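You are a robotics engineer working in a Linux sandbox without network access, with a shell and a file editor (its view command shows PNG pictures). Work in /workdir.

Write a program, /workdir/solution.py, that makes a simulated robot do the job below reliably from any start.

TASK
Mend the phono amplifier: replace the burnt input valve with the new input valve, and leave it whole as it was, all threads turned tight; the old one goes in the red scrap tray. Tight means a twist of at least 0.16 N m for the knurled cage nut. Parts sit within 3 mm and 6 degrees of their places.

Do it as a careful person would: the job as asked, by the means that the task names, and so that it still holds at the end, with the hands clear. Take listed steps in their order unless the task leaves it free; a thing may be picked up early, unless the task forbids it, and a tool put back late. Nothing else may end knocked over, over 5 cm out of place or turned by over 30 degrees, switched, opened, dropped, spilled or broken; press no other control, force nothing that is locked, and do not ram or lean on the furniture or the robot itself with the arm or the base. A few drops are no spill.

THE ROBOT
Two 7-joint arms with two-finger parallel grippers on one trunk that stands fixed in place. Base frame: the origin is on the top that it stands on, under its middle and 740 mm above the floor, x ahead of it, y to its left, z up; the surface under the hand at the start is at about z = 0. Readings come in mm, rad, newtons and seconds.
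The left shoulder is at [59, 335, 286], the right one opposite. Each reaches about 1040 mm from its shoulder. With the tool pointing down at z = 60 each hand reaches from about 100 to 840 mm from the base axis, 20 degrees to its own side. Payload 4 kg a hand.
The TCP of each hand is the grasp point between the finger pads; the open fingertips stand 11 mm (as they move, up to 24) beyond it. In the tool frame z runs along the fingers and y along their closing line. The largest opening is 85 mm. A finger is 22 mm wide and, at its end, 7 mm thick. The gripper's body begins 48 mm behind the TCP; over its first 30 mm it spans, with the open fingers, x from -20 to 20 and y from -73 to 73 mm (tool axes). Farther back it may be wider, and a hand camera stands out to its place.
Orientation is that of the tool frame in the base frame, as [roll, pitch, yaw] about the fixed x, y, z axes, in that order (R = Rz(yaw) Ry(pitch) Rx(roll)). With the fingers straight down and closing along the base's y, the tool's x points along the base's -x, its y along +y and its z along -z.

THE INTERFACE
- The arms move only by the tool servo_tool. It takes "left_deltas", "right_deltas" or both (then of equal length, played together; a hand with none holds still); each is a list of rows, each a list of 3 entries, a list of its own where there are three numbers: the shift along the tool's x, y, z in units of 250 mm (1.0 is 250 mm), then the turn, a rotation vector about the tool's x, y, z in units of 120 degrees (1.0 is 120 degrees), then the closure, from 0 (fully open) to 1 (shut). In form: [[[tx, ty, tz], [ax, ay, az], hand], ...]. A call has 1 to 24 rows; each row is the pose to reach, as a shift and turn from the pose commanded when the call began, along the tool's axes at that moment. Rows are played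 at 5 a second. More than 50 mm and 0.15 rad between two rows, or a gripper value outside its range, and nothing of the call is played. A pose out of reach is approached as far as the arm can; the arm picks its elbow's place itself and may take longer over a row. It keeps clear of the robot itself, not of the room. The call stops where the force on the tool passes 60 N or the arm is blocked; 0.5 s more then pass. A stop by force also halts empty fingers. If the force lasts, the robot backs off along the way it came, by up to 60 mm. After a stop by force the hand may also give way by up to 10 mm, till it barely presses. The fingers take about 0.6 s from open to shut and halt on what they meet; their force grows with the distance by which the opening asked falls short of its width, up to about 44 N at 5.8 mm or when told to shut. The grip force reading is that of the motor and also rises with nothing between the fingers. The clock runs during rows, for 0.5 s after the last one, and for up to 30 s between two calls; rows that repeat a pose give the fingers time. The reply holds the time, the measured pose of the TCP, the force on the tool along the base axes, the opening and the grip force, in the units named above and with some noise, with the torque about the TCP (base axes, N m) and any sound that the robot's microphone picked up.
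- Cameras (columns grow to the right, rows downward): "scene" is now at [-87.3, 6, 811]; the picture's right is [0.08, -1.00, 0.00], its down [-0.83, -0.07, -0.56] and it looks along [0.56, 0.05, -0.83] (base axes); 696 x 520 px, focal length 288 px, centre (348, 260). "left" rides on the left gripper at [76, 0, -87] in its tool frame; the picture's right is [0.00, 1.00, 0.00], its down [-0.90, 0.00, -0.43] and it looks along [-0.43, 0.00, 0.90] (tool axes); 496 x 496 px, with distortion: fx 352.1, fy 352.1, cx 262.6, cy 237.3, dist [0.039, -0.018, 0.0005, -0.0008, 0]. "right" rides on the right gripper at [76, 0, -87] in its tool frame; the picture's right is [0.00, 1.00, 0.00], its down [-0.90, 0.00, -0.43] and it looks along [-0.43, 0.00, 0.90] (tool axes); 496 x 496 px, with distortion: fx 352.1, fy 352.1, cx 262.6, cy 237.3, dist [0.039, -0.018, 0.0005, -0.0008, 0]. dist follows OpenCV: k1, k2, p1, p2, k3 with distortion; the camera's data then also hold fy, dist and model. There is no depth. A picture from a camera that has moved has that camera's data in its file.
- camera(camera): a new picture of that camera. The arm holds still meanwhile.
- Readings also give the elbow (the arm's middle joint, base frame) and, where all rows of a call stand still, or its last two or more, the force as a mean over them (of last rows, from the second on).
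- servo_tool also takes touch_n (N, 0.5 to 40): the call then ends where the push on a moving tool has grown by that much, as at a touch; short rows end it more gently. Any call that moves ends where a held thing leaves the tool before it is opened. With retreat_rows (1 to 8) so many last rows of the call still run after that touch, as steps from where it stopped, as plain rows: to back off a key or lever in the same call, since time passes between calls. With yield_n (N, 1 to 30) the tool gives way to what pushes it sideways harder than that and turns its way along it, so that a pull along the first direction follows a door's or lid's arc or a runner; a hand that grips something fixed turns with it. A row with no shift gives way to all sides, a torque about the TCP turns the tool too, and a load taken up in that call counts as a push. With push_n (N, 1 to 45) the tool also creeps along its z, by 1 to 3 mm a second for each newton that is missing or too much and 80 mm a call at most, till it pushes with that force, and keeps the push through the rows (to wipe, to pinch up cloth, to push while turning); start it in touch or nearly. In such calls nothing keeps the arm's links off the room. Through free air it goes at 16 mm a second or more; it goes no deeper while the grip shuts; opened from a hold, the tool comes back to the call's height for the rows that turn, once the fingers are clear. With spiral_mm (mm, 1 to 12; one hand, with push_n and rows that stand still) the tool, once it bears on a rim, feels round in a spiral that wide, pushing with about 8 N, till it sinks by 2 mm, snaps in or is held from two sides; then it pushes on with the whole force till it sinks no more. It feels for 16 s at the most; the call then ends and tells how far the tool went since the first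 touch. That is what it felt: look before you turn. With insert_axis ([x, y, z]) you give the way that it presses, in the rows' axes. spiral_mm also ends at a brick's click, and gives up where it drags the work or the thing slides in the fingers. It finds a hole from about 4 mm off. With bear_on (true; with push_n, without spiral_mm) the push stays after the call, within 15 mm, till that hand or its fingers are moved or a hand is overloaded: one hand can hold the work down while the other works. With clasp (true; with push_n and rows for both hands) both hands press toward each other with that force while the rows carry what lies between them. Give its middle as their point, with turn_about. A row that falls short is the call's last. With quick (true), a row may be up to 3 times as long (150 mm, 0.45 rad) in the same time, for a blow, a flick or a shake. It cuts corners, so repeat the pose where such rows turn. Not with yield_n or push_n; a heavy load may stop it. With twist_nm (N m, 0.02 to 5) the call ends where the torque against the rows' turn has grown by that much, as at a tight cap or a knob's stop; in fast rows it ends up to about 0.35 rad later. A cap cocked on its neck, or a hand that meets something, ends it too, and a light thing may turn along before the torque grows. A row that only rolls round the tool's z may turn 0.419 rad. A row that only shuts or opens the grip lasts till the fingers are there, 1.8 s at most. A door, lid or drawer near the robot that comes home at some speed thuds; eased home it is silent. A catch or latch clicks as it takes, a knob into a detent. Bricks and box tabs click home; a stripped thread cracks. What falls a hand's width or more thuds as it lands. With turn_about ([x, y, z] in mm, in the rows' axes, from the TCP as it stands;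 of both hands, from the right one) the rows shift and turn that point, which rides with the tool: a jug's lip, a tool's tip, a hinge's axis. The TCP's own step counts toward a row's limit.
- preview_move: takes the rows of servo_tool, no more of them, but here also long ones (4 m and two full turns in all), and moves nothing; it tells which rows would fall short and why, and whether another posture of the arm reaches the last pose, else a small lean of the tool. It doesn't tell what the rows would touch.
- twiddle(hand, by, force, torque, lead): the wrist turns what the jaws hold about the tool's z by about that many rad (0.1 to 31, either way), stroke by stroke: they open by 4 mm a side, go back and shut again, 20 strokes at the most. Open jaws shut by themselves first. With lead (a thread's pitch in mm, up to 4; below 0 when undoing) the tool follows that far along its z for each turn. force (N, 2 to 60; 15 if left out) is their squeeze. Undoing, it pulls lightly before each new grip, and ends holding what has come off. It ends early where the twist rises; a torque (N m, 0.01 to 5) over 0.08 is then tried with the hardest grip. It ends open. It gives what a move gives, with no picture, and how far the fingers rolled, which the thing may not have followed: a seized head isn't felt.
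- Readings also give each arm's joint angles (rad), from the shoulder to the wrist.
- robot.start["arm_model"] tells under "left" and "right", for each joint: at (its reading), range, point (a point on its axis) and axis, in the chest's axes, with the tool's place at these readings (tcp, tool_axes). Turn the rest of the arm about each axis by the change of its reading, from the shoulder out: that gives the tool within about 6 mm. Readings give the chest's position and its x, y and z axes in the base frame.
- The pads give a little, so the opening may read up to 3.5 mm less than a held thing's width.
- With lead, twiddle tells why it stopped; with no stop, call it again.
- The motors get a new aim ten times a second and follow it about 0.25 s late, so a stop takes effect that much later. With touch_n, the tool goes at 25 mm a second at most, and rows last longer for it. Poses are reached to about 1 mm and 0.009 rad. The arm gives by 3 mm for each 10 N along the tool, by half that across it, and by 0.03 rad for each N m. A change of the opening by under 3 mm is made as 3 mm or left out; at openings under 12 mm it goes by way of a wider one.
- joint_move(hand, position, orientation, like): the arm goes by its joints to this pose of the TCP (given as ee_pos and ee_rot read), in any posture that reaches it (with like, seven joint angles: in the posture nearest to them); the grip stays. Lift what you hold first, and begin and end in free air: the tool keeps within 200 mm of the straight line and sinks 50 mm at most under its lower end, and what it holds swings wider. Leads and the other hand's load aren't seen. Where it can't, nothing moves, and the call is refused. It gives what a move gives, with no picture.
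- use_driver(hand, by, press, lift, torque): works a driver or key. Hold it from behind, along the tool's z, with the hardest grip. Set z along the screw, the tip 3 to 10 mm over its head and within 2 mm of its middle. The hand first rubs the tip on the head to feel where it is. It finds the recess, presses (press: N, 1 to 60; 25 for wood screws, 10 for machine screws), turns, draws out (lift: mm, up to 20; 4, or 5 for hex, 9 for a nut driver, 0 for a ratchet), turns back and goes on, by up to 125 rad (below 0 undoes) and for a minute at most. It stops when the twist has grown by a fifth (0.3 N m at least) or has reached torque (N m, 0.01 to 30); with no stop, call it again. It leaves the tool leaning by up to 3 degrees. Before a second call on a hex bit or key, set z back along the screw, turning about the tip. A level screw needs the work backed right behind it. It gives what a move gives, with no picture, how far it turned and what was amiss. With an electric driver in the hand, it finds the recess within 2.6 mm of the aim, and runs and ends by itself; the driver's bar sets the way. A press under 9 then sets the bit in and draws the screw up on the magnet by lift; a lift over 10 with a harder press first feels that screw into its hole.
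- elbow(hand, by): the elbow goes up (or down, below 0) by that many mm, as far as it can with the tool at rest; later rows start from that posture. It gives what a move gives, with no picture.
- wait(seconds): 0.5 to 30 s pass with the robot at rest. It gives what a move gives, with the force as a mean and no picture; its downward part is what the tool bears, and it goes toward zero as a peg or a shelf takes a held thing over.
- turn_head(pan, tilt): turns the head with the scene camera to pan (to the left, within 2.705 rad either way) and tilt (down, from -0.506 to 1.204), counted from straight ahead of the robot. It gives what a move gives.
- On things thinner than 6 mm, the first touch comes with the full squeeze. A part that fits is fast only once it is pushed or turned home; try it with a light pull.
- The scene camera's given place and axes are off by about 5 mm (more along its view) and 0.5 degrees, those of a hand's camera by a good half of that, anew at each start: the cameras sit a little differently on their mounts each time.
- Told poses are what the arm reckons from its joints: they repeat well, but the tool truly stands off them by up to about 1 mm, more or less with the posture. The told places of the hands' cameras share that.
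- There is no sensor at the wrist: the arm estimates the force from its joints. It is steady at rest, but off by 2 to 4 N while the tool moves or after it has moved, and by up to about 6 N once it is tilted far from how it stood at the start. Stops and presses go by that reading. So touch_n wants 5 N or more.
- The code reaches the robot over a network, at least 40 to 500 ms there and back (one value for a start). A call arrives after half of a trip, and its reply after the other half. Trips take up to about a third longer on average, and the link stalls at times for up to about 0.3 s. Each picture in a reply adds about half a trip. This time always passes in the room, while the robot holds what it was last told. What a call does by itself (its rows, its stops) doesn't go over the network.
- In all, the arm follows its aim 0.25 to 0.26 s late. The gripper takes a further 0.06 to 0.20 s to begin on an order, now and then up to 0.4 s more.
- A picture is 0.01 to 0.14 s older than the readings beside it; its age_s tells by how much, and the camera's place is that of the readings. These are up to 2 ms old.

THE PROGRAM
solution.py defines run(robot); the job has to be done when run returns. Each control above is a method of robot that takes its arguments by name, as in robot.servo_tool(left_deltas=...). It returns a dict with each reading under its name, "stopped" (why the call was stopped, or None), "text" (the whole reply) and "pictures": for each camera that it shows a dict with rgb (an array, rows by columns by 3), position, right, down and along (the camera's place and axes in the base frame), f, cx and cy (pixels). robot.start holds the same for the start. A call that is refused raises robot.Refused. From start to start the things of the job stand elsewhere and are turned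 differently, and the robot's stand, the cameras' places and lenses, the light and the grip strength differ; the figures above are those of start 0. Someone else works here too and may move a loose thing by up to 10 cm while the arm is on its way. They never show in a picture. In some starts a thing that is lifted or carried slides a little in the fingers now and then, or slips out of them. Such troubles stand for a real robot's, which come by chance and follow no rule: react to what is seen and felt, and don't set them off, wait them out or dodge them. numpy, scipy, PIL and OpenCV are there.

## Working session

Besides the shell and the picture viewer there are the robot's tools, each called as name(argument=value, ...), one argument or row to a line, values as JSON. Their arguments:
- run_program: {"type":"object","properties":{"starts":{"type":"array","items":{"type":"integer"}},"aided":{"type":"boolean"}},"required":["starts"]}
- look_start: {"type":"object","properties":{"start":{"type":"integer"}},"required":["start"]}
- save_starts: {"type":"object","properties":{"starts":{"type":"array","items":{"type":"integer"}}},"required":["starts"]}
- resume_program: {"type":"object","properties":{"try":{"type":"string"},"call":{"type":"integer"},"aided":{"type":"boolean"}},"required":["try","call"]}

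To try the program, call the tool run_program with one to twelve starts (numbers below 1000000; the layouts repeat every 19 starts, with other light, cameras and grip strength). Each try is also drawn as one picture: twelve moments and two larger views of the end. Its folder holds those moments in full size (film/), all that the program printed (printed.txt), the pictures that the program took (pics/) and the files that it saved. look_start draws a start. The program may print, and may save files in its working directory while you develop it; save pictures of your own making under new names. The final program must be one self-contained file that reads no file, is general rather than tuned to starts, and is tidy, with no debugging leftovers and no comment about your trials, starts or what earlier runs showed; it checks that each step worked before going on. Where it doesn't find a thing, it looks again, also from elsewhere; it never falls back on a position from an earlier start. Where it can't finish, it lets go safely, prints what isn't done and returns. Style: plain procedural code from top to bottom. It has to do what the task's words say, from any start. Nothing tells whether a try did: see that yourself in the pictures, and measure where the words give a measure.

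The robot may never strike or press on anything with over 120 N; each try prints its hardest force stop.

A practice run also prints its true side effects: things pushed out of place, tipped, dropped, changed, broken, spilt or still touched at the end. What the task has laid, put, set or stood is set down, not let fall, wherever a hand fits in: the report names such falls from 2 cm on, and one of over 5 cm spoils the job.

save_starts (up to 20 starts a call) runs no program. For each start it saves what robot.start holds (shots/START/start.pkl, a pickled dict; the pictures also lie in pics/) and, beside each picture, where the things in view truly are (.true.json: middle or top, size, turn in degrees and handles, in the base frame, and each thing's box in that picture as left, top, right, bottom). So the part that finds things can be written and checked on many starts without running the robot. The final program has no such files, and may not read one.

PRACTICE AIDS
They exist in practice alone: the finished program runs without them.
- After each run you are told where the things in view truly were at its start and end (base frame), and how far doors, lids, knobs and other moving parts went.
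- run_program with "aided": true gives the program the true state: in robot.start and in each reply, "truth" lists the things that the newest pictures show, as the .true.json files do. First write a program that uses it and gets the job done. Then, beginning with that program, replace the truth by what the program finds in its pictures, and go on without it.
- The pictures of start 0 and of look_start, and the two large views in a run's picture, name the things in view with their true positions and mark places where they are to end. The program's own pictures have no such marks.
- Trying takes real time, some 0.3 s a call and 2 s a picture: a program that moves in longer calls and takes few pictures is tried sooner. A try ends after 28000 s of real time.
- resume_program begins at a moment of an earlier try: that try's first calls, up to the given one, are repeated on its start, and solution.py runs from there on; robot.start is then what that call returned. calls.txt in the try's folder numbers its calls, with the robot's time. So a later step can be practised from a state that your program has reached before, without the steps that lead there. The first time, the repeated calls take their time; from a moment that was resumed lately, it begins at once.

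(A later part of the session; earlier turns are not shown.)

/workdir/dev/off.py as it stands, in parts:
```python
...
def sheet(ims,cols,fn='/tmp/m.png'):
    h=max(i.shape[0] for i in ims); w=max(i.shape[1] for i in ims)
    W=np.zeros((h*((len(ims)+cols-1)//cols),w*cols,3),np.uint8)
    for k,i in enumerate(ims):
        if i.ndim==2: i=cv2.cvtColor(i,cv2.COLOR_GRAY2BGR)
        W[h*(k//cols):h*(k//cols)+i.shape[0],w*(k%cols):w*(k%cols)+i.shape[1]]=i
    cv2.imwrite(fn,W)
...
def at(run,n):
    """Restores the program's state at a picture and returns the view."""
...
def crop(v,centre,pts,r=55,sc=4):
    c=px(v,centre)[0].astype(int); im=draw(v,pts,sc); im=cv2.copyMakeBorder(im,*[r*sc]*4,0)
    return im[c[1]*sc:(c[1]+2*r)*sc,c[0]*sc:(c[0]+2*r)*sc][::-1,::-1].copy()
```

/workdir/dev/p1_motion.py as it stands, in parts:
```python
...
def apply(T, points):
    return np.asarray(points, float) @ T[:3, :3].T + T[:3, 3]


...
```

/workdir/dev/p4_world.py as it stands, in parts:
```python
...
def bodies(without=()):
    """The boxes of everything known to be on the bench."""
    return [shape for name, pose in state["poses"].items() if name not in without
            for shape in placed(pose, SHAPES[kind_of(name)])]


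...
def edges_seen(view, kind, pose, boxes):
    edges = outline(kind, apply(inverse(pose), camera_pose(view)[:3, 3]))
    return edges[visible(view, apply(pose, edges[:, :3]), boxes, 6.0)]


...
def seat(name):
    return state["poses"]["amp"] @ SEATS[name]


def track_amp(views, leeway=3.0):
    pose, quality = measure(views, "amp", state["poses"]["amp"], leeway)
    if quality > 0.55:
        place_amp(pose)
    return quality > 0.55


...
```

```bash
cd /workdir/dev; cat p4_world.py
```

```text
HOVER = 55.0
MAP_CELL = 2.0
CLEAR = 0.5


def bodies(without=()):
    """The boxes of everything known to be on the bench."""
    return [shape for name, pose in state["poses"].items() if name not in without
            for shape in placed(pose, SHAPES[kind_of(name)])]


def obstacles(without=()):
    return bodies(without) + state["surroundings"] + TRUNK


def hand_points(width):
    width = round(width)
    if width not in state["skins"]:
        state["skins"][width] = skin(gripper_boxes(width) + CAMERA_AND_WRIST)
    return state["skins"][width]


def load_boxes(hand):
    """The boxes of the part that a hand holds, in its tool frame."""
    held = state["held"]
    return placed(inverse(held["grip"]), SHAPES[kind_of(held["name"])]) if held and hand == state["hand"] else []


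def best_option(options, room_of):
    """Of (merit, option) pairs, the option with the most merit plus room; room counts from 0 up to 1."""
    top, chosen = -np.inf, None
    for merit, option in sorted(options, key=lambda pair: -pair[0]):
        if merit + 1 <= top:
            break
        room = room_of(option)
        if room >= 0 and merit + min(room, 1) > top:
            top, chosen = merit + min(room, 1), option
    return chosen


def travel(hand, goal):
    """Goes to a pose by the lowest way that keeps the hand and its load clear of everything."""
    a, b = ends_of(hand, goal)
    points, boxes = hand_points(max(reading(hand, "width"), state["asked"][hand])), obstacles()
    if load_boxes(hand):
        points = np.vstack([points, skin(load_boxes(hand))])
    direct, ways = [a] + between(a, b, 30), []
    for height in [0, *np.arange(max(a[2], b[2]), 440, 20)]:
        way = [np.array([*p[:2], max(p[2], min(height, ceiling(hand, pose_at(p)))), *p[3:]]) for p in direct]
        ways.append((min(clearance(apply(pose_at(p), points), boxes) for p in way), way))
        if ways[-1][0] > 18:
            break
    most = max(room for room, _ in ways)
    way = next(way for room, way in ways if room > min(18, most - 2))
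    stride = 30 if load_boxes(hand) else 42
    places = between(a, way[0], stride) + [way[0]] if way[0][2] > a[2] + 1 else []
    for p, q in zip(way, way[1:]):
        places += between(p, q, 42)
    if way[-1][2] > b[2] + 1:
        places += [way[-1]] + between(way[-1], b, stride)
    reply = follow(hand, places)
    if load_boxes(hand):
        check_grip()
    if not reply["stopped"] and (gap(tool(hand), goal)[0] > 3 or gap(tool(hand), goal)[1] > 0.02):
        reply = move(hand, goal)
    if reply["stopped"] or gap(tool(hand), goal)[0] > 6:
        raise Trouble(f"the {hand} hand didn't get where it was sent ({reply['stopped']})")


def rest_pose(hand):
    side = 1 if hand == "left" else -1
    return frame(290, 590 * side, 400, np.pi + 0.84 * side) @ FLIP


def retire(hand):
    if gap(tool(hand), rest_pose(hand))[0] > 30:
        travel(hand, rest_pose(hand))


def take_over(hand):
    """Makes a hand the working one and gets the other out of its way."""
    retire(HANDS[1 - HANDS.index(hand)])
    state["hand"] = hand


def look(camera):
    picture = call("camera", camera=camera)["pictures"][camera]
    if camera == "scene":
        return make_view(camera, picture, 0)
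    view = make_view(camera, picture, reading(camera, "width"))
    state["tool"][camera] = view["told"] @ inverse(CAMERA_MOUNT)
    return {**view, "load": placed(tool(camera), load_boxes(camera))}


def viewpoint(hand, target, distance, roll=0.0):
    """A reachable pose that shows a place from about that distance, near a wrist angle; None if there is none."""
    home = bearing_of(hand, frame(*target) @ FLIP) + np.pi
    options = []
    for lean in np.arange(0, 0.8, 0.1):
        for turn in (0, -0.4, 0.4, -0.8, 0.8):
            pose = frame(*target, home, lean) @ frame(yaw=roll + turn) @ frame(76 - 0.27 * distance, 0, distance - 87)
            if ease(hand, pose @ FLIP) > 0.1:
                options.append((min(ease(hand, pose @ FLIP), 0.4) - lean - abs(turn) / 2, pose @ FLIP))
    boxes = obstacles()
    return best_option(options, lambda pose: (clearance(apply(pose, hand_points(85)), boxes) - 15) / 15)


def look_from(hand, target, distance, roll=0.0):
    """A list with one view of the target, or an empty one if the hand can't get there."""
    pose = viewpoint(hand, target, distance, roll)
    if pose is None:
        return []
    take_over(hand)
    if not state["held"]:
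        state["asked"][hand] = FULL_WIDTH
    travel(hand, pose)
    return [look(hand)]


def edges_seen(view, kind, pose, boxes):
    edges = outline(kind, apply(inverse(pose), camera_pose(view)[:3, 3]))
    return edges[visible(view, apply(pose, edges[:, :3]), boxes, 6.0)]


def measure(views, name, guess, leeway=4.0, height_leeway=0.3):
    """A thing's pose near a guess, and the share of its edges that were found."""
    kind = kind_of(name)
    boxes = bodies(() if kind in ("amp", "socket") else (name,))
    items = [(view, edges_seen(view, kind, guess, boxes),
              lambda p, view=view: inverse(camera_pose(view)) @ guess @ frame(*p)) for view in views]
    if sum(len(edges) for _, edges, _ in items) < 25:
        return guess, 0.0
    turn_leeway = 1e-6 if kind in ROUND + ("socket",) else leeway / 80
    reaches = [r for r in (14, 10, 6, 4) if r <= 2.5 * max(leeway, height_leeway)] + [3, 2, 1.5, 1.5]
    values, quality = fit(items, (leeway, leeway, height_leeway, turn_leeway), reaches)
    return guess @ frame(*values), quality


def place_amp(pose):
    state["poses"]["amp"] = at_height(pose, 0)
    for name in state["seated"]:
        state["poses"][name] = seat(name)


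def seat(name):
    return state["poses"]["amp"] @ SEATS[name]


def track_amp(views, leeway=3.0):
    pose, quality = measure(views, "amp", state["poses"]["amp"], leeway)
    if quality > 0.55:
        place_amp(pose)
    return quality > 0.55


def note_board_tint(views):
    tints = [flatten(view, at_height(state["board"], BOARD_TOP), BOARD_HALF, 5, bodies()) for view in views]
    state["board tint"][views[0]["camera"]] = np.median(np.vstack([tint[shown] for tint, shown in tints]), axis=0)


def place_board(pose):
    """Notes the board, turned so that its y axis points to the robot's side, where tall things may stand."""
    state["board"] = at_height(pose, 0) @ frame(yaw=np.pi * (pose[:2, 1] @ pose[:2, 3] > 0))
    state["surroundings"] = placed(state["board"], SURROUNDINGS)


def find_on_board(views, name, cell, least):
    """Searches the whole board for the amplifier or the tray."""
    yaws = np.radians(np.arange(0, 360 if name == "amp" else 180, 3))
    score, pose = search(views, PATTERNS[name], state["board"], (420, 240), cell, yaws)[0]
    if score < least:
        raise Trouble(f"the {name} isn't to be seen")
    return pose


def overview(pan, tilt):
    """Finds the board, the tray and the amplifier roughly with the head's camera."""
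    for hand in HANDS:
        retire(hand)
    call("turn_head", pan=pan, tilt=tilt)
    view, region = look("scene"), frame(450)
    tint, shown = flatten(view, at_height(region, BOARD_TOP), (300, 300), 5)
    state["board tint"]["scene"] = np.median(tint[shown], axis=0)
    score, board = search([view], PATTERNS["board"], region, (450, 600), 5, np.radians(np.arange(0, 180, 1.5)))[0]
    if score < 0.12:
        raise Trouble("the work board isn't to be seen")
    place_board(board)
    note_board_tint([view])
    state["poses"]["tray"] = find_on_board([view], "tray", 4, 0.4)
    place_amp(find_on_board([view], "amp", 4, 0.4))


def calibrate(hand):
    """Works out how a hand's camera truly sits, from views of the closed amplifier from several sides."""
    centre = apply(state["poses"]["amp"], (0, 15, 110))
    views = look_from(hand, centre, 290)
    if not views:
        return
    note_board_tint(views)
    place_amp(find_on_board(views, "amp", 3, 0.4))
    for distance, roll in ((0, 0), (200, -1.9), (185, 0.0), (200, 1.9)):
        views += look_from(hand, apply(state["poses"]["amp"], (0, 10, 120)), distance, roll) if distance else []
        for reaches in ((16, 12, 8, 5, 3), (3, 2, 1.5, 1.5)):
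            amp, mount, items = state["poses"]["amp"], state["mount"][hand], []
            for view in views:
                for name in ("amp", "cage", "first nut", "second nut"):
                    def pose_of(p, view=view, name=name):
                        play_on_studs = frame(p[9], p[10]) if name == "cage" else EYE
                        return (inverse(view["told"] @ mount @ frame(*p[:6])) @ amp @ frame(p[6], p[7], 0, p[8])
                                @ SEATS.get(name, EYE) @ play_on_studs)
                    items.append((view, edges_seen(view, kind_of(name), state["poses"][name], bodies()), pose_of))
            values, quality = fit(items, (3, 3, 4, 0.005, 0.005, 0.005, 8, 8, 0.06, 0.5, 0.5), reaches)
            state["mount"][hand] = mount @ frame(*values[:6])
            place_amp(amp @ frame(values[6], values[7], 0, values[8]))
    if quality < 0.6:
        state["mount"][hand] = EYE
        raise Trouble(f"the {hand} camera's views of the amplifier don't agree")
    if len(views) > 2:
        state["hands"].append(hand)


def hands_by_preference():
    if state["held"]:
        return [state["hand"]]
    return sorted(state["hands"], key=lambda hand: hand != state["hand"])


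def view_of(target, distance, roll=0.0):
    for hand in hands_by_preference():
        views = look_from(hand, target, distance, roll)
        if views:
            return views
    return []


def survey(roll=0.0):
    """Looks the whole board over from above and notes what stands where; returns the views."""
    targets = [apply(state["board"], (u, -25, BOARD_TOP)) for u in (-260, -85, 85, 260)]
    if np.linalg.norm(targets[0] - tool(state["hand"])[:3, 3]) > np.linalg.norm(targets[-1] - tool(state["hand"])[:3, 3]):
        targets.reverse()
    views = [view for target in targets for view in view_of(target, 380, roll)]
    if not views:
        raise Trouble("no hand can look at the board")
    if not track_amp(views):
        place_amp(find_on_board(views, "amp", 3, 0.4))
        if not track_amp(views, 8.0):
            raise Trouble("the amplifier's outline isn't clear")
    score, tray = search(views, PATTERNS["tray"], state["board"], (420, 240), 3, np.radians(np.arange(0, 180, 3)))[0]
    if score > 0.7:
        state["poses"]["tray"] = at_height(measure(views, "tray", tray)[0], 0)
    place_board(measure(views, "board", measure(views, "board", state["board"], 15.0)[0])[0])
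    if "bare" not in state:
        blocks = search(views, PATTERNS["block"], state["board"], BOARD_HALF, 1.5, [0.0], bodies(), 8)
        state["poses"].update({f"{i} block": pose for i, (score, pose) in enumerate(blocks) if score > 0.55})
    bare = False
    for view in views:
        tint, shown = flatten(view, at_height(state["board"], BOARD_TOP), BOARD_HALF, MAP_CELL, bodies())
        bare = bare | (shown & (sum(shade(view, tint, colour) for colour in ("grey", "green", "red")) < 0.45))
    state["bare"] = ndimage.distance_transform_edt(np.pad(bare[1:-1, 1:-1], 1)) * MAP_CELL
    return views


def ground_under(point):
    """The height of the surface at a place."""
    for pose, half, height in ((state["poses"]["tray"], (62, 42), TRAY_FLOOR),
                               (state["poses"]["amp"] @ frame(y=28), (105, 75), CHASSIS_TOP),
                               (state["board"], np.add(BOARD_HALF, 4), BOARD_TOP)):
        if np.all(np.abs(apply(inverse(pose), point[:3])[:2]) < half):
            return height
    return 0.0


def grounds_near(point, reach):
    return {ground_under(point[:3] + [dx, dy, 0]) for dx in (-reach, 0, reach) for dy in (-reach, 0, reach)}


def dome_lead(view, middle):
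    """Above 0 if a lying valve's dome points along x: there the glass is busy, and the pins make stripes."""
    tint, _ = flatten(view, middle, (27, 7), 0.5)
    along, across = (np.clip(np.abs(cv2.Sobel(tint[..., 2], -1, dx, 1 - dx)) / 0.6, 0, 1) for dx in (1, 0))
    busy, striped = shade(view, tint, "grey") + along + across, across - along
    return (busy[:, ::-1] - busy)[:, 14:24].mean() + (striped - striped[:, ::-1])[:, :10].mean()


def match_lying(views, name, centre, reach):
    """The pose of a round part that lies near a place; None if there is none."""
    kind, boxes, matches = kind_of(name), bodies((name,)), []
    for ground in grounds_near(centre, reach):
        layers = lying_pattern(kind, ground)
        _, pose = search(views, layers, frame(*centre[:2]), (reach + 38, reach + 38), 1.0,
                         np.radians(np.arange(0, 180, 5)), boxes)[0]
        score, pose = search(views, layers, pose, (42, 24), 0.5, np.radians(np.arange(-6, 7, 1.5)), boxes)[0]
        if score > 0.6 and ground_under(pose[:3, 3]) == ground:
            matches.append((score, at_height(pose, ground)))
    if not matches:
        return None
    _, pose = max(matches, key=lambda match: match[0])
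    lead = np.mean([dome_lead(view, raised(pose, WIDTH[kind] / 2)) for view in views])
    return pose @ frame(yaw=np.pi * (lead > 0)) @ laid(kind) if abs(lead) > 0.3 or name == "burnt valve" else None


def match_upright(views, name, centre, heading):
    """The pose of a part that stands near a place, turned about as it was; None if there is none."""
    kind, matches = kind_of(name), []
    reach = 40 + SHAPES[kind][0][1][0]
    yaws = np.zeros(1) if kind in ROUND else np.radians(np.arange(-90, 90, 2))
    for ground in grounds_near(centre, 20):
        _, pose = search(views, top_pattern(kind, ground), frame(*centre[:2], 0, heading), (reach, reach), 1.5, yaws,
                         bodies((name,)))[0]
        pose, _ = measure(views, name, at_height(pose, ground) @ upright(kind), 5.0)
        matches.append(measure(views, name, pose, 2.0))
    pose, quality = max(matches, key=lambda match: match[1])
    return pose if quality > CLEAR else None


def match_seated(views, name):
    """The pose of a part that sits on its seat, perhaps too high; None if it doesn't."""
    pose, quality = max((measure(views, name, raised(seat(name), height), 0.8, 2.0) for height in (0, 3, 6)),
                        key=lambda match: match[1])
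    return pose if quality > CLEAR else None


def find_part(name):
    """Searches the bench for a part that isn't where it was, from other sides too if need be."""
    kind, last = kind_of(name), state["lost"][name]
    heading = 0.0 if last is None or is_lying(last) else unframe(last)[3]
    was_on_amp = last is not None and np.linalg.norm((last - seat(name))[:2, 3]) < 40
    yaws = np.radians(np.arange(0, 180, 6))
    for roll in (0.0, 1.2, -1.2):
        views, places = survey(roll), []
        if was_on_amp and match_seated(view_of(seat(name)[:3, 3], 170, roll), name) is not None:
            state["seated"].add(name)
            return seat(name)
        for ground in (BOARD_TOP, CHASSIS_TOP):
            patterns = [(top_pattern(kind, ground), yaws[:1] if kind in ROUND else yaws)] * (last is not None)
            for layers, turns in patterns + [(lying_pattern(kind, ground), yaws)] * (kind in ("valve", "shield")):
                places += [(score, at_height(pose, layers[0][0])[:3, 3]) for score, pose in
                           search(views, layers, state["board"], (430, 230), 2, turns, bodies(), 4)
                           if score > 0.25 and (ground_under(pose[:3, 3]) == CHASSIS_TOP) == (ground == CHASSIS_TOP)]
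        tried = []
        for _, place in sorted(places, key=lambda pair: -pair[0]):
            if len(tried) < 3 and all(np.linalg.norm((place - other)[:2]) > 25 for other in tried):
                tried.append(place)
                views = view_of(place, 210, roll - 0.9) + view_of(place, 210, roll + 0.9)
                pose = match_upright(views, name, place, heading) if views and last is not None else None
                if pose is None and views and kind in ("valve", "shield"):
                    pose = match_lying(views, name, place, 25)
                if pose is not None:
                    return pose
    raise Trouble(f"the {name} isn't to be seen")


def find_lost():
    for name in list(state["lost"]):
        state["poses"][name] = find_part(name)
        del state["lost"][name]


def lose(name, pose, reason):
    """Notes that a part has to be searched for, and where it was last."""
    state["lost"][name] = pose
    state["seated"].discard(name)
    state["poses"].pop(name, None)
    state["spots"].pop(name, None)
    raise Trouble(f"the {name} {reason}")


def spot_part(hand, name, reach=10.0):
    """Checks and refines a part's pose from just above it."""
    views, known = [look(hand)], state["poses"][name]
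    if is_lying(known):
        pose = match_lying(views, name, apply(known, (0, 0, -HEIGHT[kind_of(name)] / 2)), reach)
    elif name in state["seated"] and track_amp(views):
        pose = match_seated(views, name)
    else:
        pose, quality = measure(views, name, known)
        pose = pose if quality > CLEAR else None
    if pose is None:
        lose(name, known, "isn't where it was")
    state["poses"][name] = pose


def is_holding(hand, name):
    return abs(reading(hand, "width") - WIDTH[kind_of(name)]) < 3.5 and reading(hand, "gripper_force") > 8


def held_pose():
    return tool(state["hand"]) @ inverse(state["held"]["grip"])


def check_grip():
    name, pose = state["held"]["name"], held_pose()
    if not is_holding(state["hand"], name):
        state["held"] = None
        lose(name, pose, "has left the fingers")


def check_load():
    """Measures how the held part sits in the fingers; returns the view."""
    hand, held = state["hand"], state["held"]
    view, kind, pads = look(hand), kind_of(held["name"]), frame(z=15)
    check_grip()
    to_camera, best = inverse(camera_pose(view)) @ tool(hand) @ pads, (CLEAR, held["grip"])
    for slide in [EYE] + [frame(x, 0, z, pitch=tip) for x in (-5, 0, 5) for z in (0, 6) for tip in (-0.15, 0, 0.15)]:
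        part = slide @ inverse(pads) @ inverse(held["grip"])
        values, quality = fit([(view, edges_seen({**view, "load": []}, kind, tool(hand) @ pads @ part, []),
                                lambda p: to_camera @ frame(*p) @ part)],
                              (2, 0.3, 2, 1e-6 if kind in ROUND else 0.01, 0.04, 0.004), (8, 6, 4, 3, 2, 1.5, 1.5))
        if quality > best[0]:
            best = quality, inverse(pads @ frame(*values) @ part)
            if slide is EYE and quality > 0.65:
                break
    held["grip"] = best[1]
    return view


def reach_merit(hand, pose):
    return min(ease(hand, pose), ease(hand, pose @ frame(z=-HOVER)))


def opening_for(name, pose, others):
    """The widest useful opening that leaves room round the fingers at a pose, and that room."""
    options = []
    for extra in (16, 10, 6):
        width = WIDTH[kind_of(name)] + extra
        options.append((width, min(clearance(apply(pose @ frame(z=-back), hand_points(width)), others)
                                   for back in (0, 25, HOVER))))
        if options[-1][1] > 3:
            break
    return max(options, key=lambda option: option[1] + option[0] / 10)


def choose_grip(name, grips, onward=lambda hand, grip: 1.0, least_room=-3.0):
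    """The hand and grip that suit a part's place best, and its next place by the onward merit; None if none does."""
    pose, others, options = state["poses"][name], obstacles((name,)), []
    for hand in state["hands"]:
        for grip in grips:
            merit = reach_merit(hand, pose @ grip)
            merit = min(merit, onward(hand, grip)) if merit > 0 else merit
            if merit > 0:
                options.append((merit + 0.6 * (hand == state["hand"]), (hand, grip)))
    return best_option(options, lambda option: (opening_for(name, pose @ option[1], others)[1] - least_room) / 12)


def choose_spot(name, hand, grip, rest, fetches):
    """A bare place on the board for a part, from which one of the (hand, grip) pairs can fetch it again.

    Returns the part's pose there, or None; rest is its pose over the ground."""
    if (rest @ grip)[2, 2] > -0.45:
        return None
    kind = kind_of(name)
    body, points = skin(placed(rest, SHAPES[kind])), hand_points(WIDTH[kind] + 16)
    saved = [shape for other, spot in state["spots"].items() if other != name for shape in spot["body"]]
    fetching = [shape for other, spot in state["spots"].items() if other != name for shape in spot["hand"]]
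    present, things = obstacles((name,)), bodies((name,)) + saved + fetching
    grid = np.array([(u, v) for u in range(-340, 341, 20) for v in range(-140, 141, 14)], float)
    options = []
    for yaw in np.arange(0, 2 * np.pi, np.pi / (6 if kind in ROUND else 12)):
        cells = np.round((grid[:, None] + apply(frame(yaw=yaw), body)[:, :2] + BOARD_HALF) / MAP_CELL).astype(int)
        margins = state["bare"][np.clip(cells[..., 1], 0, state["bare"].shape[0] - 1),
                                np.clip(cells[..., 0], 0, state["bare"].shape[1] - 1)].min(axis=1)
        for (u, v), margin in zip(grid[margins > 8], margins[margins > 8]):
            pose = state["board"] @ frame(u, v, BOARD_TOP, yaw) @ rest
            merit = reach_merit(hand, pose @ grip)
            if merit > 0.05:
                next_hand, next_grip = max(fetches, key=lambda fetch: ease(fetch[0], pose @ fetch[1]))
                merit = min(merit, reach_merit(next_hand, pose @ next_grip), 0.8)
                if merit > 0.05:
                    options.append((merit + min(margin, 30) / 60 - gap(pose, seat(name))[0] / 500,
                                    (pose, pose @ next_grip)))

    def room_of(option):
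        room = clearance(apply(option[0] @ inverse(rest), body), things) - 8
        for T, boxes in ((option[0] @ grip, present), (option[1], present + saved)):
            for back in (0, HOVER):
                if room >= 0:
                    room = min(room, clearance(apply(T @ frame(z=-back), points), boxes) - 4)
        return room / 5

    choice = best_option(options, room_of)
    if choice is None:
        return None
    state["spots"][name] = {"body": placed(choice[0], SHAPES[kind]),
                            "hand": placed(choice[1], gripper_boxes(WIDTH[kind] + 16) + CAMERA_AND_WRIST)}
    return choice[0]


def set_places_aside():
    """Keeps room on the board for the large parts before the small ones are put down."""
    for name in ("cage", "bar", "shield"):
        if name in state["seated"] and name not in state["spots"]:
            choice = choose_grip(name, top_grips(name)[::12 if name == "shield" else 1], least_room=-50)
            if choice:
                choose_spot(name, *choice, upright(name), [choice])
```

```bash
cd /workdir/dev; cat p5_job.py hooks.py off.py t17.py lg.sh tr.py pic.py ed.py
```

```text
def descend(hand, goal, beyond=0.0):
    """Goes down to a pose, slowly at the end, until it touches; returns how far above the pose it ended."""
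    a, b = ends_of(hand, goal)
    over, near, under = (b + [0, 0, dz, 0, 0, 0] for dz in (a[2] - b[2], min(9.0, a[2] - b[2]), -beyond))
    follow(hand, between(a, over, 5) + between(over, near, 20) + between(near, under, 1.6), touch_n=6)
    return tool(hand)[2, 3] - goal[2, 3]


def grasp(name, hand, grip):
    """Takes hold of a part where it is seen to be; returns the grip that came of it."""
    take_over(hand)
    state["asked"][hand], _ = opening_for(name, state["poses"][name] @ grip, obstacles((name,)))
    planned = state["poses"][name]
    travel(hand, planned @ grip @ frame(z=-HOVER))
    spot_part(hand, name)
    if gap(state["poses"][name], planned)[0] > 12 or gap(state["poses"][name], planned)[1] > 0.3:
        raise Trouble(f"the {name} has moved")
    goal = state["poses"][name] @ grip
    a, over = ends_of(hand, goal @ frame(z=10 - HOVER))
    follow(hand, between(a, over, 20) + between(over, np.append(goal[:3, 3], over[3:]), 20), touch_n=9)
    spot_part(hand, name)
    in_hand = inverse(tool(hand)) @ state["poses"][name]
    if gap(tool(hand), state["poses"][name] @ grip)[0] > 5:
        raise Trouble(f"the fingers didn't get round the {name}")
    set_jaws(hand, 0)
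    if not is_holding(hand, name):
        lose(name, state["poses"][name], "isn't between the fingers")
    return inverse(frame(in_hand[0, 3], 0, in_hand[2, 3]) @ frame(*-inverse(grip)[:3, 3]) @ inverse(grip))


def stroke(hand, turn, **options):
    """Grips the nut, turns it (anticlockwise above 0), lets go and turns back, following the thread."""
    count = int(abs(turn) / 0.41) + 1
    rolls = [frame(yaw=-turn * i / count) for i in range(count + 1)]
    shut, opened = WIDTH["nut"] - 6.5, WIDTH["nut"] + 9
    steps = rolls + [rolls[-1]] + rolls[-2::-1] + [frame(z=-turn * PITCH / (2 * np.pi))]
    return play(hand, steps, [shut] * (count + 1) + [opened] * (count + 2), **options)


def nut_grip(name, hand, roll):
    """The grip on a seated nut that leaves the wrist at this angle."""
    heading = bearing_of(hand, seat(name) @ FLIP) + np.pi + roll
    return frame(z=GRIP_HEIGHT["nut"], yaw=heading - unframe(seat(name))[3]) @ FLIP


def amp_hand(name):
    """The hand that reaches a part's seat best."""
    return max(state["hands"], key=lambda hand: 0.3 * (hand == state["hand"]) + max(
        reach_merit(hand, seat(name) @ grip) for grip in top_grips(kind_of(name))))


def unscrew(name, hand):
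    """Turns the gripped nut until it comes off its thread."""
    while state["turns"][name] > 2.9 * STROKE:
        state["turns"][name] -= STROKE
        if stroke(hand, STROKE)["stopped"]:
            raise Trouble(f"the {name} doesn't turn")
    state["turns"][name] = 0.0
    for _ in range(4):
        if "come off" in call("twiddle", hand=hand, by=-20, lead=-PITCH, force=30)["text"]:
            state["asked"][hand] = 0
            return
    raise Trouble(f"the {name} doesn't come off")


def pick(name, choice):
    """Takes a part up with the chosen hand and grip, the first bit slowly."""
    if choice is None:
        raise Trouble(f"no hand can get at the {name}")
    hand, grip = choice[0], grasp(name, *choice)
    if name in state["seated"] and kind_of(name) == "nut":
        unscrew(name, hand)
    a, b = ends_of(hand, raised(tool(hand), 15 if name in state["seated"] else 5))
    state["held"] = {"name": name, "grip": grip}
    state["seated"].discard(name)
    state["poses"].pop(name)
    state["spots"].pop(name, None)
    follow(hand, between(a, b, 2.5) + between(b, b + [0, 0, 20, 0, 0, 0], 10))
    check_load()


def pick_from_above(name, onward=lambda hand, grip: 1.0):
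    if name in state["seated"] and kind_of(name) == "nut":
        pick(name, (amp_hand(name), nut_grip(name, amp_hand(name), -STROKE / 2)))
    else:
        pick(name, choose_grip(name, top_grips(kind_of(name)), onward))


def straight_grips(kind):
    return [side_grip(kind, heading, lean) for heading in (0, np.pi) for lean in (0, -0.3, 0.3)]


def slanted_grips(kind):
    """Grips on a lying part, from its top end, that still lean little enough when it stands."""
    return [side_grip(kind, 0, -lean) for lean in (0.85, 0.7, 0.55)] + [
        side_grip(kind, np.pi, lean) for lean in (0.85, 0.7)]


def release(pose):
    """Lets go of the held part, notes where it is left and backs the hand off."""
    hand, name = state["hand"], state["held"]["name"]
    set_jaws(hand, opening_for(name, tool(hand), obstacles())[0])
    state["held"], state["poses"][name] = None, pose
    move(hand, tool(hand) @ frame(z=-HOVER), 15)


def set_down(pose, leeway=4.0):
    """Carries the held part to a pose on a level surface and leaves it there."""
    hand, held = state["hand"], state["held"]
    travel(hand, raised(pose @ held["grip"], 25))
    view = check_load()
    if ground_under(pose[:3, 3]) == TRAY_FLOOR and measure([view], "tray", state["poses"]["tray"])[1] < 0.4:
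        raise Trouble("the tray isn't where it was")
    short = descend(hand, pose @ held["grip"], 8)
    check_grip()
    if short > leeway:
        raise Trouble(f"the {held['name']} didn't come down on its place")
    shift(hand, (0, 0, 1.0))
    release(pose)


def put_aside():
    """Stands the held part on the board, or lays it where it can be taken at a slant if it is held too flat."""
    hand, name, grip = state["hand"], state["held"]["name"], state["held"]["grip"]
    kind, pose = kind_of(name), None
    if grip[2, 2] < -0.45:
        set_places_aside()
        fetches = [(amp_hand(name), other) for other in top_grips(kind)[::6]] if kind == "valve" else [(hand, grip)]
        pose = choose_spot(name, hand, grip, upright(kind), fetches)
    if pose is None and kind in ("valve", "shield"):
        fetches = [(other, slanted) for other in state["hands"] for slanted in slanted_grips(kind)[1::3]]
        pose = choose_spot(name, hand, grip, laid(kind), fetches)
    if pose is None:
        raise Trouble(f"there is no room for the {name}")
    set_down(pose)
    spot_part(hand, name)


def stand_up(name):
    """Sees to it that a loose part stands on the board, ready to be taken from above."""
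    for _ in range(4):
        if state["held"]:
            put_aside()
        if not is_lying(state["poses"][name]):
            return
        kind = kind_of(name)
        pick(name, choose_grip(name, slanted_grips(kind), least_room=4) or choose_grip(name, straight_grips(kind)))
    raise Trouble(f"the {name} can't be stood up")


def remove(name):
    if name in state["seated"] or (not state["held"] and ground_under(state["poses"][name][:3, 3]) == CHASSIS_TOP):
        stand_up(name)
        pick_from_above(name)
    stand_up(name)


def in_tray(name):
    return name in state["poses"] and ground_under(apply(state["poses"][name], (0, 0, -26))) == TRAY_FLOOR


def scrap(name):
    """Lays a valve in the tray, leaning as far as the grip allows so that it settles on its side."""
    if in_tray(name):
        return
    if not state["held"]:
        pick(name, choose_grip(name, (straight_grips if is_lying(state["poses"][name]) else top_grips)("valve")))
    hand, grip, options = state["hand"], state["held"]["grip"], []
    for yaw in np.arange(0, 2 * np.pi, np.pi / 12):
        for lean, height in ((np.pi / 2, 10.3), (0.75, 4.1), (0.55, 3.1)):
            for spin in np.arctan2(grip[0, 1], grip[1, 1]) + np.array([0, np.pi]):
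                level = at_height(state["poses"]["tray"], TRAY_FLOOR) @ frame(yaw=yaw)
                pose = level @ frame(-26, 0, height, pitch=lean) @ frame(z=HEIGHT["valve"], yaw=spin)
                if (pose @ grip)[2, 2] < -0.6 and reach_merit(hand, pose @ grip) > 0:
                    options.append((reach_merit(hand, pose @ grip) + lean + 0.2 * abs(np.cos(yaw)), (pose, level)))
    choice = best_option(options, lambda o: (clearance(apply(o[0] @ grip, hand_points(36)), obstacles()) - 3) / 8)
    if choice is None:
        raise Trouble("the tray is out of reach")
    set_down(choice[0], 9.0)
    state["poses"][name] = choice[1] @ frame(yaw=np.pi) @ laid("valve")
    spot_part(hand, name, 25.0)
    if not in_tray(name):
        raise Trouble(f"the {name} isn't in the tray")


def seatings(name, hand, grip):
    """(merit, turn) for the ways in which a part so held goes on its seat; best is the way it sat."""
    kind = kind_of(name)
    headings = [place_of(nut_grip(name, hand, STROKE / 2))[3]] if kind == "nut" else [0, np.pi]
    turns = [wrap(heading - place_of(grip)[3]) for heading in headings]
    turns = [turn if kind in ROUND else np.pi * round(turn / np.pi) for turn in turns]
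    return [(reach_merit(hand, seat(name) @ frame(yaw=turn) @ grip)
             * (1 if abs(turn) < 0.1 or kind in ("nut", "valve") else 0.05), turn) for turn in turns]


def line_up(name, heights):
    """Brings the held part over its seat, looking at both from each height; returns the tool's pose for the seat."""
    hand, held = state["hand"], state["held"]
    turn = frame(yaw=max(seatings(name, hand, held["grip"]))[1])
    travel(hand, raised(seat(name) @ turn @ held["grip"], heights[0]))
    for height in heights:
        if height != heights[0] and descend(hand, raised(seat(name) @ turn @ held["grip"], height)) > 3:
            raise Trouble(f"the {name} met something on the way to its seat")
        view = check_load()
        if not track_amp([view], 1.5) and height == heights[0]:
            raise Trouble("the amplifier isn't where it was")
        if kind_of(name) == "valve" and height == heights[0]:
            pose, quality = measure([view], "socket", state["poses"]["amp"], 1.5)
            if quality < CLEAR:
                raise Trouble("the socket isn't free")
            place_amp(pose)
    return seat(name) @ turn @ held["grip"]


def sits_home(name):
    """Whether the picture shows the part right down on its seat."""
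    pose = match_seated([{**look(state["hand"]), "load": []}], name)
    return pose is not None and pose[2, 3] - seat(name)[2, 3] < 2.0


def press_home(name, goal):
    """Pushes the held valve or shield on until it snaps in, feeling round for the socket if it doesn't."""
    hand = state["hand"]
    for force in (20, 32):
        a, b = ends_of(hand, at_height(tool(hand), goal[2, 3] - 0.3 * force - 2))
        push = force - max(reading(hand, "force")[2] - 3, 0)
        if "snap" in follow(hand, between(a, b, 1.2), touch_n=float(np.clip(push, 8, 40)))["text"]:
            return
    if sits_home(name):
        return
    move(hand, raised(goal, 10), 5)
    check_load()
    descend(hand, goal)
    if "snap" not in play(hand, [EYE] * 2, push_n=22, spiral_mm=3)["text"] and not sits_home(name):
        raise Trouble(f"the {name} doesn't snap in")


def screw_on(name):
    """Starts the held nut on its stud, runs it down and turns it tight."""
    hand = state["hand"]
    stroke(hand, -STROKE, push_n=6)
    state["held"], state["turns"][name] = None, STROKE
    state["seated"].add(name)
    track_amp([look(hand)], 1.5)
    move(hand, raised(seat(name) @ nut_grip(name, hand, STROKE / 2), (THREAD - STROKE) * PITCH / (2 * np.pi)))
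    while state["turns"][name] < THREAD - 2 * STROKE:
        if stroke(hand, -STROKE, twist_nm=0.3)["stopped"]:
            break
        state["turns"][name] += STROKE
    for _ in range(5):
        text = call("twiddle", hand=hand, by=20, lead=PITCH, force=15, torque=0.24)["text"]
        if "rose to the torque" in text:
            state["asked"][hand] = WIDTH["nut"] + 12
            move(hand, raised(tool(hand), HOVER), 15)
            return
    raise Trouble(f"the {name} doesn't get tight")


def refit(name):
    kind = kind_of(name)
    if state["held"] and state["held"]["grip"][2, 2] > -0.9 or not state["held"]:
        stand_up(name)
        pick_from_above(name, lambda hand, grip: max(seatings(name, hand, grip))[0])
    hand = state["hand"]
    goal = line_up(name, APPROACH[kind])
    if descend(hand, goal, 3) > FIRST_TOUCH[kind] + 4:
        play(hand, [EYE] * 2, push_n=8, spiral_mm=4)
    check_grip()
    if kind == "nut":
        screw_on(name)
    else:
        if kind in ("valve", "shield"):
            press_home(name, goal)
        state["seated"].add(name)
        release(seat(name))
    spot_part(hand, name)
    if state["poses"][name][2, 3] - seat(name)[2, 3] > 2.5:
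        raise Trouble(f"the {name} sits too high")


def get_bearings(attempt):
    """Finds the board, the amplifier and the tray, and sets both hands' cameras by the amplifier."""
    overview(*((0.0, 1.0), (0.3, 0.9), (-0.3, 0.9), (0.0, 0.8))[attempt % 4])
    distance = {hand: gap(frame(*SHOULDER[hand]), state["poses"]["tray"])[0] for hand in HANDS}
    for hand in sorted(HANDS, key=lambda hand: -abs(distance[hand] - 520)):
        if hand not in state["hands"]:
            calibrate(hand)
    if not state["hands"]:
        raise Trouble("no hand can get at the amplifier")


def recover():
    """Gets the working hand clear and has a fresh look at the bench."""
    hand = state["hand"]
    if not state["held"]:
        set_jaws(hand, min(max(reading(hand, "width") + 10 * (reading(hand, "gripper_force") > 8), 15), FULL_WIDTH))
    if tool(hand)[2, 3] < 200:
        shift(hand, (0, 0, 40), 8)
    if state["held"]:
        check_load()
    if not state["lost"]:
        survey()


def let_go():
    """Leaves whatever is still held on the bench and takes both hands out of the way."""
    for action in (put_aside, lambda: set_down(at_height(held_pose(), 40), np.inf)):
        if state["held"]:
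            try:
                action()
            except (Trouble, state["robot"].Refused) as trouble:
                print(trouble)
    for hand in HANDS:
        try:
            retire(hand)
        except (Trouble, state["robot"].Refused) as trouble:
            print(trouble)


def run(robot):
    state.clear()
    state.update({"robot": robot, "reading": {}, "tool": {}, "skins": {}, "board tint": {},
                  "mount": {camera: EYE for camera in HANDS + ("scene",)}, "hands": [], "hand": "left", "held": None,
                  "asked": {hand: FULL_WIDTH for hand in HANDS}, "poses": {}, "spots": {}, "lost": {"new valve": None},
                  "seated": set(SEATS) - {"new valve"}, "turns": {"first nut": THREAD, "second nut": THREAD},
                  "surroundings": [box(EYE, (-900, 1200), (-900, 900), (0, 300))]})
    note_readings(robot.start)
    covers = ["first nut", "second nut", "cage", "bar", "shield"]
    steps = ([("find", None, "amplifier"), ("stand up", stand_up, "new valve")]
             + [("take off", remove, name) for name in covers] + [("scrap", scrap, "burnt valve")]
             + [("fit", refit, name) for name in ["new valve"] + covers[::-1]])
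    attempt = 0
    while steps and attempt < 6:
        _, action, name = steps[0]
        try:
            if action is None:
                get_bearings(attempt)
            else:
                if attempt:
                    recover()
                find_lost()
                action(name)
            steps, attempt = steps[1:], 0
        except (Trouble, robot.Refused) as trouble:
            print(f"Trying again: {trouble}")
            attempt += 1
    let_go()
    print("Not done: " + ", ".join(f"{verb} the {name}" for verb, _, name in steps) if steps else "The job is done.")


# ---------------- development hooks ----------------
import pickle, time, traceback, copy, sys
_LOG=open('log.txt','w'); _N={'call':0,'depth':0,'q':[],'truth':{}}
def _r(v,n=1): return np.round(np.asarray(v,float),n).tolist()
def _P(T):
    u=unframe(T); return '%s%s'%(_r(u[:3]),_r(np.degrees(u[3:])))
def _f(v):
    if isinstance(v,np.ndarray): return (_P(v@FLIP)+'^' if v[2,2]<-0.2 else _P(v)) if v.shape==(4,4) else str(_r(v,3 if v.size>3 else 1))
    if isinstance(v,dict): return 'view' if 'told' in v else '{}'
    if isinstance(v,(list,tuple)): return '('+','.join(_f(x) for x in v[:4])+(',..' if len(v)>4 else '')+')'
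    if isinstance(v,float): return '%.2f'%v
    return str(v)[:40]
def log(*a): print(' '*_N['depth']+' '.join(str(x) for x in a),file=_LOG,flush=True)
_call=call
def call(control,**k):
    r=_call(control,**k); _N['call']+=1
    for t in r.get('truth',[]):
        if 'centre' in t: _N['truth'].setdefault(t['name'],[])
    for n in {t['name'] for t in r.get('truth',[]) if 'centre' in t}: _N['truth'][n]=[t for t in r['truth'] if t['name']==n and 'centre' in t]
    if control=='camera':
        pickle.dump({k_:v for k_,v in state.items() if k_ not in('robot','skins','reading','bare')}|{'width':{h:reading(h,'width') for h in HANDS},'truth':r.get('truth'),'camera':k['camera']},open('st%04d.pkl'%_N['call'],'wb'))
        log('#%d'%_N['call'],'camera',k['camera'])
    else:
        h=k.get('hand') or ('left' if 'left_deltas' in k else 'right')
        ex=[l[:230] for l in r['text'].split('\n') if l and not l.startswith(('left_','right_','clock','chest','head pan')) and 'joints allow' not in l]
        log('#%d'%_N['call'],'t%.0f'%r['clock'],control[:5],h[0],len(k.get(h+'_deltas',[])),{a:b for a,b in k.items() if 'deltas' not in a and a!='hand'} or '',_P(tool(h)@FLIP),'F',r[h+'_force'],'Tz',r[h+'_wrist_torque'][2],'w',r[h+'_width'],'g',r[h+'_gripper_force'],'q',_r(r[h+'_joint angles'][2::2]),'el%.0f'%np.degrees(np.arcsin(min(1,(r[h+'_elbow'][2]-286)/421))),ex or '')
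    return r
def _wrap(name,pre=True):
    f=globals()[name]
    def g(*a,**k):
        if pre: log('>',name,*[_f(x) for x in a]); _N['depth']+=1
        t=time.process_time()
        if name=='check_load': _N['q']=[]
        try: r=f(*a,**k)
        except Trouble as e:
            if not hasattr(e,'seen'): log('!! Trouble',e); e.seen=1
            raise
        finally:
            if pre: _N['depth']-=1
        dt=time.process_time()-t
        if not pre: log('=',name,*[_f(x) for x in a if isinstance(x,str)],_f(r),'cpu%.1f'%dt if dt>1 else '')
        elif r is not None and name!='check_load' and name!='survey': log('<',name,_f(r))
        if name=='check_load' and state['held']: log('  in hand',_P(inverse(state['held']['grip']@FLIP)),'q%.2f n%d'%(max(_N['q']),len(_N['q'])))
        if name=='fit': _N['q'].append(r[1])
        return r
    globals()[name]=g
for _n in 'overview calibrate survey find_part spot_part check_load grasp pick release set_down stand_up unscrew remove scrap refit descend recover let_go press_home screw_on'.split():
    if _n in globals(): _wrap(_n)
for _n in 'measure search choose_grip choose_spot fit match_lying match_upright match_seated sits_home'.split(): _wrap(_n,False)
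_run=run
def run(robot):
    try: _run(robot)
    except Exception as e:
        log(traceback.format_exc()); print('EXC',repr(e)[:200])
    log('mounts',{h:_P(m) for h,m in state['mount'].items()})
import sys,glob,pickle,json,os
import numpy as np, cv2
_d=os.path.dirname(os.path.abspath(__file__))
for _p in sorted(glob.glob(_d+'/p[0-9]_*.py')): exec(compile(open(_p).read(),_p,'exec'))
state['mount']={k:np.eye(4) for k in ('scene','left','right')}
STARTS=[1,2,3,4,5,6,8,9,10,13,15,16]
def load(f,width=None):
    b=f[:-4]; rgb=cv2.imread(b+'.png')[:,:,::-1]
    if os.path.exists(b+'.pkl'):
        d=pickle.load(open(b+'.pkl','rb')); P=d['pic']; r=d['r']; cam=os.path.basename(b).split('_')[1]
    else:
        P=json.load(open(b+'.json')); P={k:(np.array(v) if isinstance(v,list) else v) for k,v in P.items()}; r={}; cam=b.split('_')[-1]
    P['rgb']=rgb
    v=make_view(cam,P,width or r.get(cam+'_width',85)); v['r']=r; v['raw']=rgb.copy(); v['name']=b
    return v
def T_(v,name,k=0):
    L=[t for t in v['r'].get('truth',[]) if t['name']==name and 'centre' in t]
    return L[k] if len(L)>k else None
def TF(t,z=0): return frame(*t['centre'][:2],z,np.radians(t['yaw']))
def px(v,pts): return to_pixels(v,apply(inverse(camera_pose(v)),np.atleast_2d(pts)))
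def draw(v,pts,sc=2,img=None,col=(0,255,255)):
    if img is None: img=cv2.resize(v['raw'][:,:,::-1],None,fx=sc,fy=sc,interpolation=cv2.INTER_CUBIC)
    for p in px(v,pts): cv2.circle(img,tuple(int(x) for x in np.round(((p+.5)*sc-.5)*16)),12,col,-1,cv2.LINE_AA,4)
    return img
def sheet(ims,cols,fn='/tmp/m.png'):
    h=max(i.shape[0] for i in ims); w=max(i.shape[1] for i in ims)
    W=np.zeros((h*((len(ims)+cols-1)//cols),w*cols,3),np.uint8)
    for k,i in enumerate(ims):
        if i.ndim==2: i=cv2.cvtColor(i,cv2.COLOR_GRAY2BGR)
        W[h*(k//cols):h*(k//cols)+i.shape[0],w*(k%cols):w*(k%cols)+i.shape[1]]=i
    cv2.imwrite(fn,W)
def u8(rgb): return np.ascontiguousarray((np.clip(rgb,0,1)*255).astype(np.uint8)[:,:,::-1])
def rr(v,n=1): return np.round(np.asarray(v,float),n).tolist()
def TS(s,name):
    for f in sorted(glob.glob(f'{_d}/../runs/010_start{s}/s*.pkl')):
        for t in pickle.load(open(f,'rb'))['r']['truth']:
            if t['name']==name and 'centre' in t: return t
def at(run,n):
    """Restores the program's state at a picture and returns the view."""
    run=f'/workdir/runs/{run}'
    st=sorted(glob.glob(run+'/st*.pkl')); ps=[p for p in sorted(glob.glob(run+'/pics/*.png')) if not os.path.basename(p).startswith('000')]
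    k=[int(s[-8:-4]) for s in st].index(n); d=pickle.load(open(st[k],'rb')); state.update(d); state.setdefault('skins',{})
    cam=d['camera']; v=load(ps[k],d['width'].get(cam,85)); v['truth']=d['truth']; v['load']=[]
    if cam!='scene':
        state['tool'][cam]=v['told']@inverse(CAMERA_MOUNT); v['load']=placed(tool(cam),load_boxes(cam))
    return v
def crop(v,centre,pts,r=55,sc=4):
    c=px(v,centre)[0].astype(int); im=draw(v,pts,sc); im=cv2.copyMakeBorder(im,*[r*sc]*4,0)
    return im[c[1]*sc:(c[1]+2*r)*sc,c[0]*sc:(c[0]+2*r)*sc][::-1,::-1].copy()
from off import *
# seated / standing checks on earlier pictures
for run,n,name in [('012_start13',152,'burnt valve'),('012_start13',154,'burnt valve'),('012_start13',139,'shield'),('012_start13',141,'shield'),('012_start13',126,'bar'),('012_start13',128,'bar'),('012_start13',113,'cage'),('012_start13',115,'cage'),('012_start13',68,'first nut'),('012_start13',70,'first nut'),
  ('013_start4',193,'new valve'),('013_start4',190,'new valve'),('013_start2',175,'new valve'),('013_start2',172,'new valve'),('013_start2',192,'shield'),('013_start2',210,'bar'),('013_start2',248,'first nut'),('013_start2',273,'second nut'),('013_start2',241,'first nut')]:
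    v=at(run,n); v['load']=[]; ok=track_amp([v])
    print(run,n,name,ok,[ '%.1f/%.2f'%(P[2,3]-seat(name)[2,3],q) for P,q in (measure([v],name,raised(seat(name),h),.8,2.) for h in (0,3,6))])
for run,n,name in [('013_start4',177,'new valve'),('013_start4',179,'new valve'),('013_start2',160,'new valve'),('013_start2',162,'new valve'),('013_start4',196,'shield'),('013_start2',178,'shield'),('013_start2',180,'shield'),('012_start13',167,'new valve')]:
    v=at(run,n); P,q=measure([v],name,state['poses'][name]); print(run,n,name,rr((P-state['poses'][name])[:3,3]),'%.2f'%q)
v=at('012_start13',165); state['lost']={}; print(match_lying([v],'burnt valve',np.array([166,180,25.]),25))
for run,n in [('012_start13',160),('013_start2',153)]:
    v=at(run,n); print(measure([v],'tray',state['poses']['tray'])[1])
#!/bin/bash
# lg.sh run [from-pattern] [n]
awk -v p="${2:-.}" '$0~p{f=1} f' /workdir/runs/$1/log.txt | grep -v 'camera \|> check_load\|> spot_part\|< spot_part True\|> lift\|> release\|> descend\|^  *File\|^    [a-z~^]\|= fit\|= search' | sed -E 's/servo //; s/; the commanded pose now[^"]*//; s/stopped in row/stop/; s/\((right|left) hand\): the force on the tool changed by as much as was asked/touch/; s/-0\.0([^0-9])/0\1/g; s/, /,/g; s/\.0([],])/\1/g' | cut -c1-${W:-230} | head -${3:-150}
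import sys,glob,pickle,numpy as np
last={}
for f in sorted(glob.glob(f'/workdir/runs/{sys.argv[1]}/st*.pkl')):
    d=pickle.load(open(f,'rb')); cnt={}
    for t in d['truth'] or []:
        if 'centre' not in t: continue
        if len(sys.argv)>2 and not any(a in t['name'] for a in sys.argv[2:]): continue
        v=(t['name'],tuple(t['centre']),t.get('yaw'),t.get('tilt'))
        if v not in last: print(f[-8:-4],*v)
        last[v]=1
# usage: pic.py run cols scale call numbers... (crop optional via env CROP=x0,y0,x1,y1)
import sys,glob,os,cv2,numpy as np
run=f'/workdir/runs/{sys.argv[1]}'
def picture_of(run,n):
    st=sorted(glob.glob(run+'/st*.pkl')); ps=[p for p in sorted(glob.glob(run+'/pics/*.png')) if not os.path.basename(p).startswith('000')]
    return ps[[int(s[-8:-4]) for s in st].index(n)]
if __name__=='__main__':
    cols=int(sys.argv[2]); sc=float(sys.argv[3]); ims=[]
    for n in sys.argv[4:]:
        r=run
        if ':' in n: r,n=n.split(':'); r='/workdir/runs/'+r
        f=picture_of(r,int(n)); im=cv2.imread(f)
        if 'scene' not in f: im=im[::-1,::-1]
        if os.environ.get('CROP'):
            x0,y0,x1,y1=map(int,os.environ['CROP'].split(',')); im=im[y0:y1,x0:x1]
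        im=cv2.resize(im,None,fx=sc,fy=sc,interpolation=cv2.INTER_CUBIC if sc>1 else cv2.INTER_AREA); cv2.putText(im,n,(3,14),0,.5,(0,255,255),1); ims.append(im)
    h=max(i.shape[0] for i in ims); w=max(i.shape[1] for i in ims)
    W=np.zeros((h*((len(ims)+cols-1)//cols),w*cols,3),np.uint8)
    for k,i in enumerate(ims): W[h*(k//cols):h*(k//cols)+i.shape[0],w*(k%cols):w*(k%cols)+i.shape[1]]=i
    cv2.imwrite('/tmp/m.png',W)
def sub(f,a,b):
    s=open(f).read(); assert s.count(a)==1,(f,a,s.count(a)); open(f,'w').write(s.replace(a,b))
def cut(f,a,b,new):
    s=open(f).read(); assert s.count(a)==1,(f,a,s.count(a)); i=s.index(a); j=s.index(b,i) if b else len(s); open(f,'w').write(s[:i]+new+s[j:])
```

```bash
cd /workdir/dev; cat > t18.py <<'E'
from off import *
ims=[]
for run,n,name in [('012_start13',152,'burnt valve'),('012_start13',154,'burnt valve'),('013_start2',145,'burnt valve'),('013_start2',147,'burnt valve'),('013_start4',193,'new valve'),('013_start4',190,'new valve')]:
    try: v=at(run,n)
    except Exception as e: print(run,n,e); continue
    v['load']=[]; track_amp([v]); P=seat(name)
    e=edges_seen(v,'valve',P,bodies((name,)))
    c=apply(P,(0,0,-18))
    ims.append(crop(v,c,np.zeros((0,3))+[[0,0,5000]],60,3)); ims.append(crop(v,c,apply(P,e[:,:3]),60,3))
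sheet(ims,4)
E
python t18.py; ls /workdir/runs/013_start2/st* | tr '\n' ' ' | sed 's/.workdir.runs.013_start2.//g'
```

```text
st0006.pkl st0008.pkl st0010.pkl st0012.pkl st0014.pkl st0019.pkl st0021.pkl st0023.pkl st0025.pkl st0027.pkl st0029.pkl st0031.pkl st0033.pkl st0035.pkl st0037.pkl st0040.pkl st0042.pkl st0045.pkl st0050.pkl st0058.pkl st0060.pkl st0072.pkl st0074.pkl st0081.pkl st0083.pkl st0095.pkl st0098.pkl st0105.pkl st0107.pkl st0110.pkl st0112.pkl st0118.pkl st0120.pkl st0123.pkl st0125.pkl st0132.pkl st0134.pkl st0137.pkl st0139.pkl st0145.pkl st0147.pkl st0150.pkl st0153.pkl st0158.pkl st0160.pkl st0162.pkl st0165.pkl st0167.pkl st0169.pkl st0172.pkl st0175.pkl st0178.pkl st0180.pkl st0183.pkl st0186.pkl st0189.pkl st0192.pkl st0195.pkl st0197.pkl st0200.pkl st0202.pkl st0204.pkl st0207.pkl st0210.pkl st0212.pkl st0214.pkl st0217.pkl st0219.pkl st0221.pkl st0223.pkl st0226.pkl st0228.pkl st0230.pkl st0233.pkl st0235.pkl st0237.pkl st0239.pkl st0241.pkl st0248.pkl st0250.pkl st0252.pkl st0255.pkl st0258.pkl st0260.pkl st0262.pkl st0264.pkl st0273.pkl 
```

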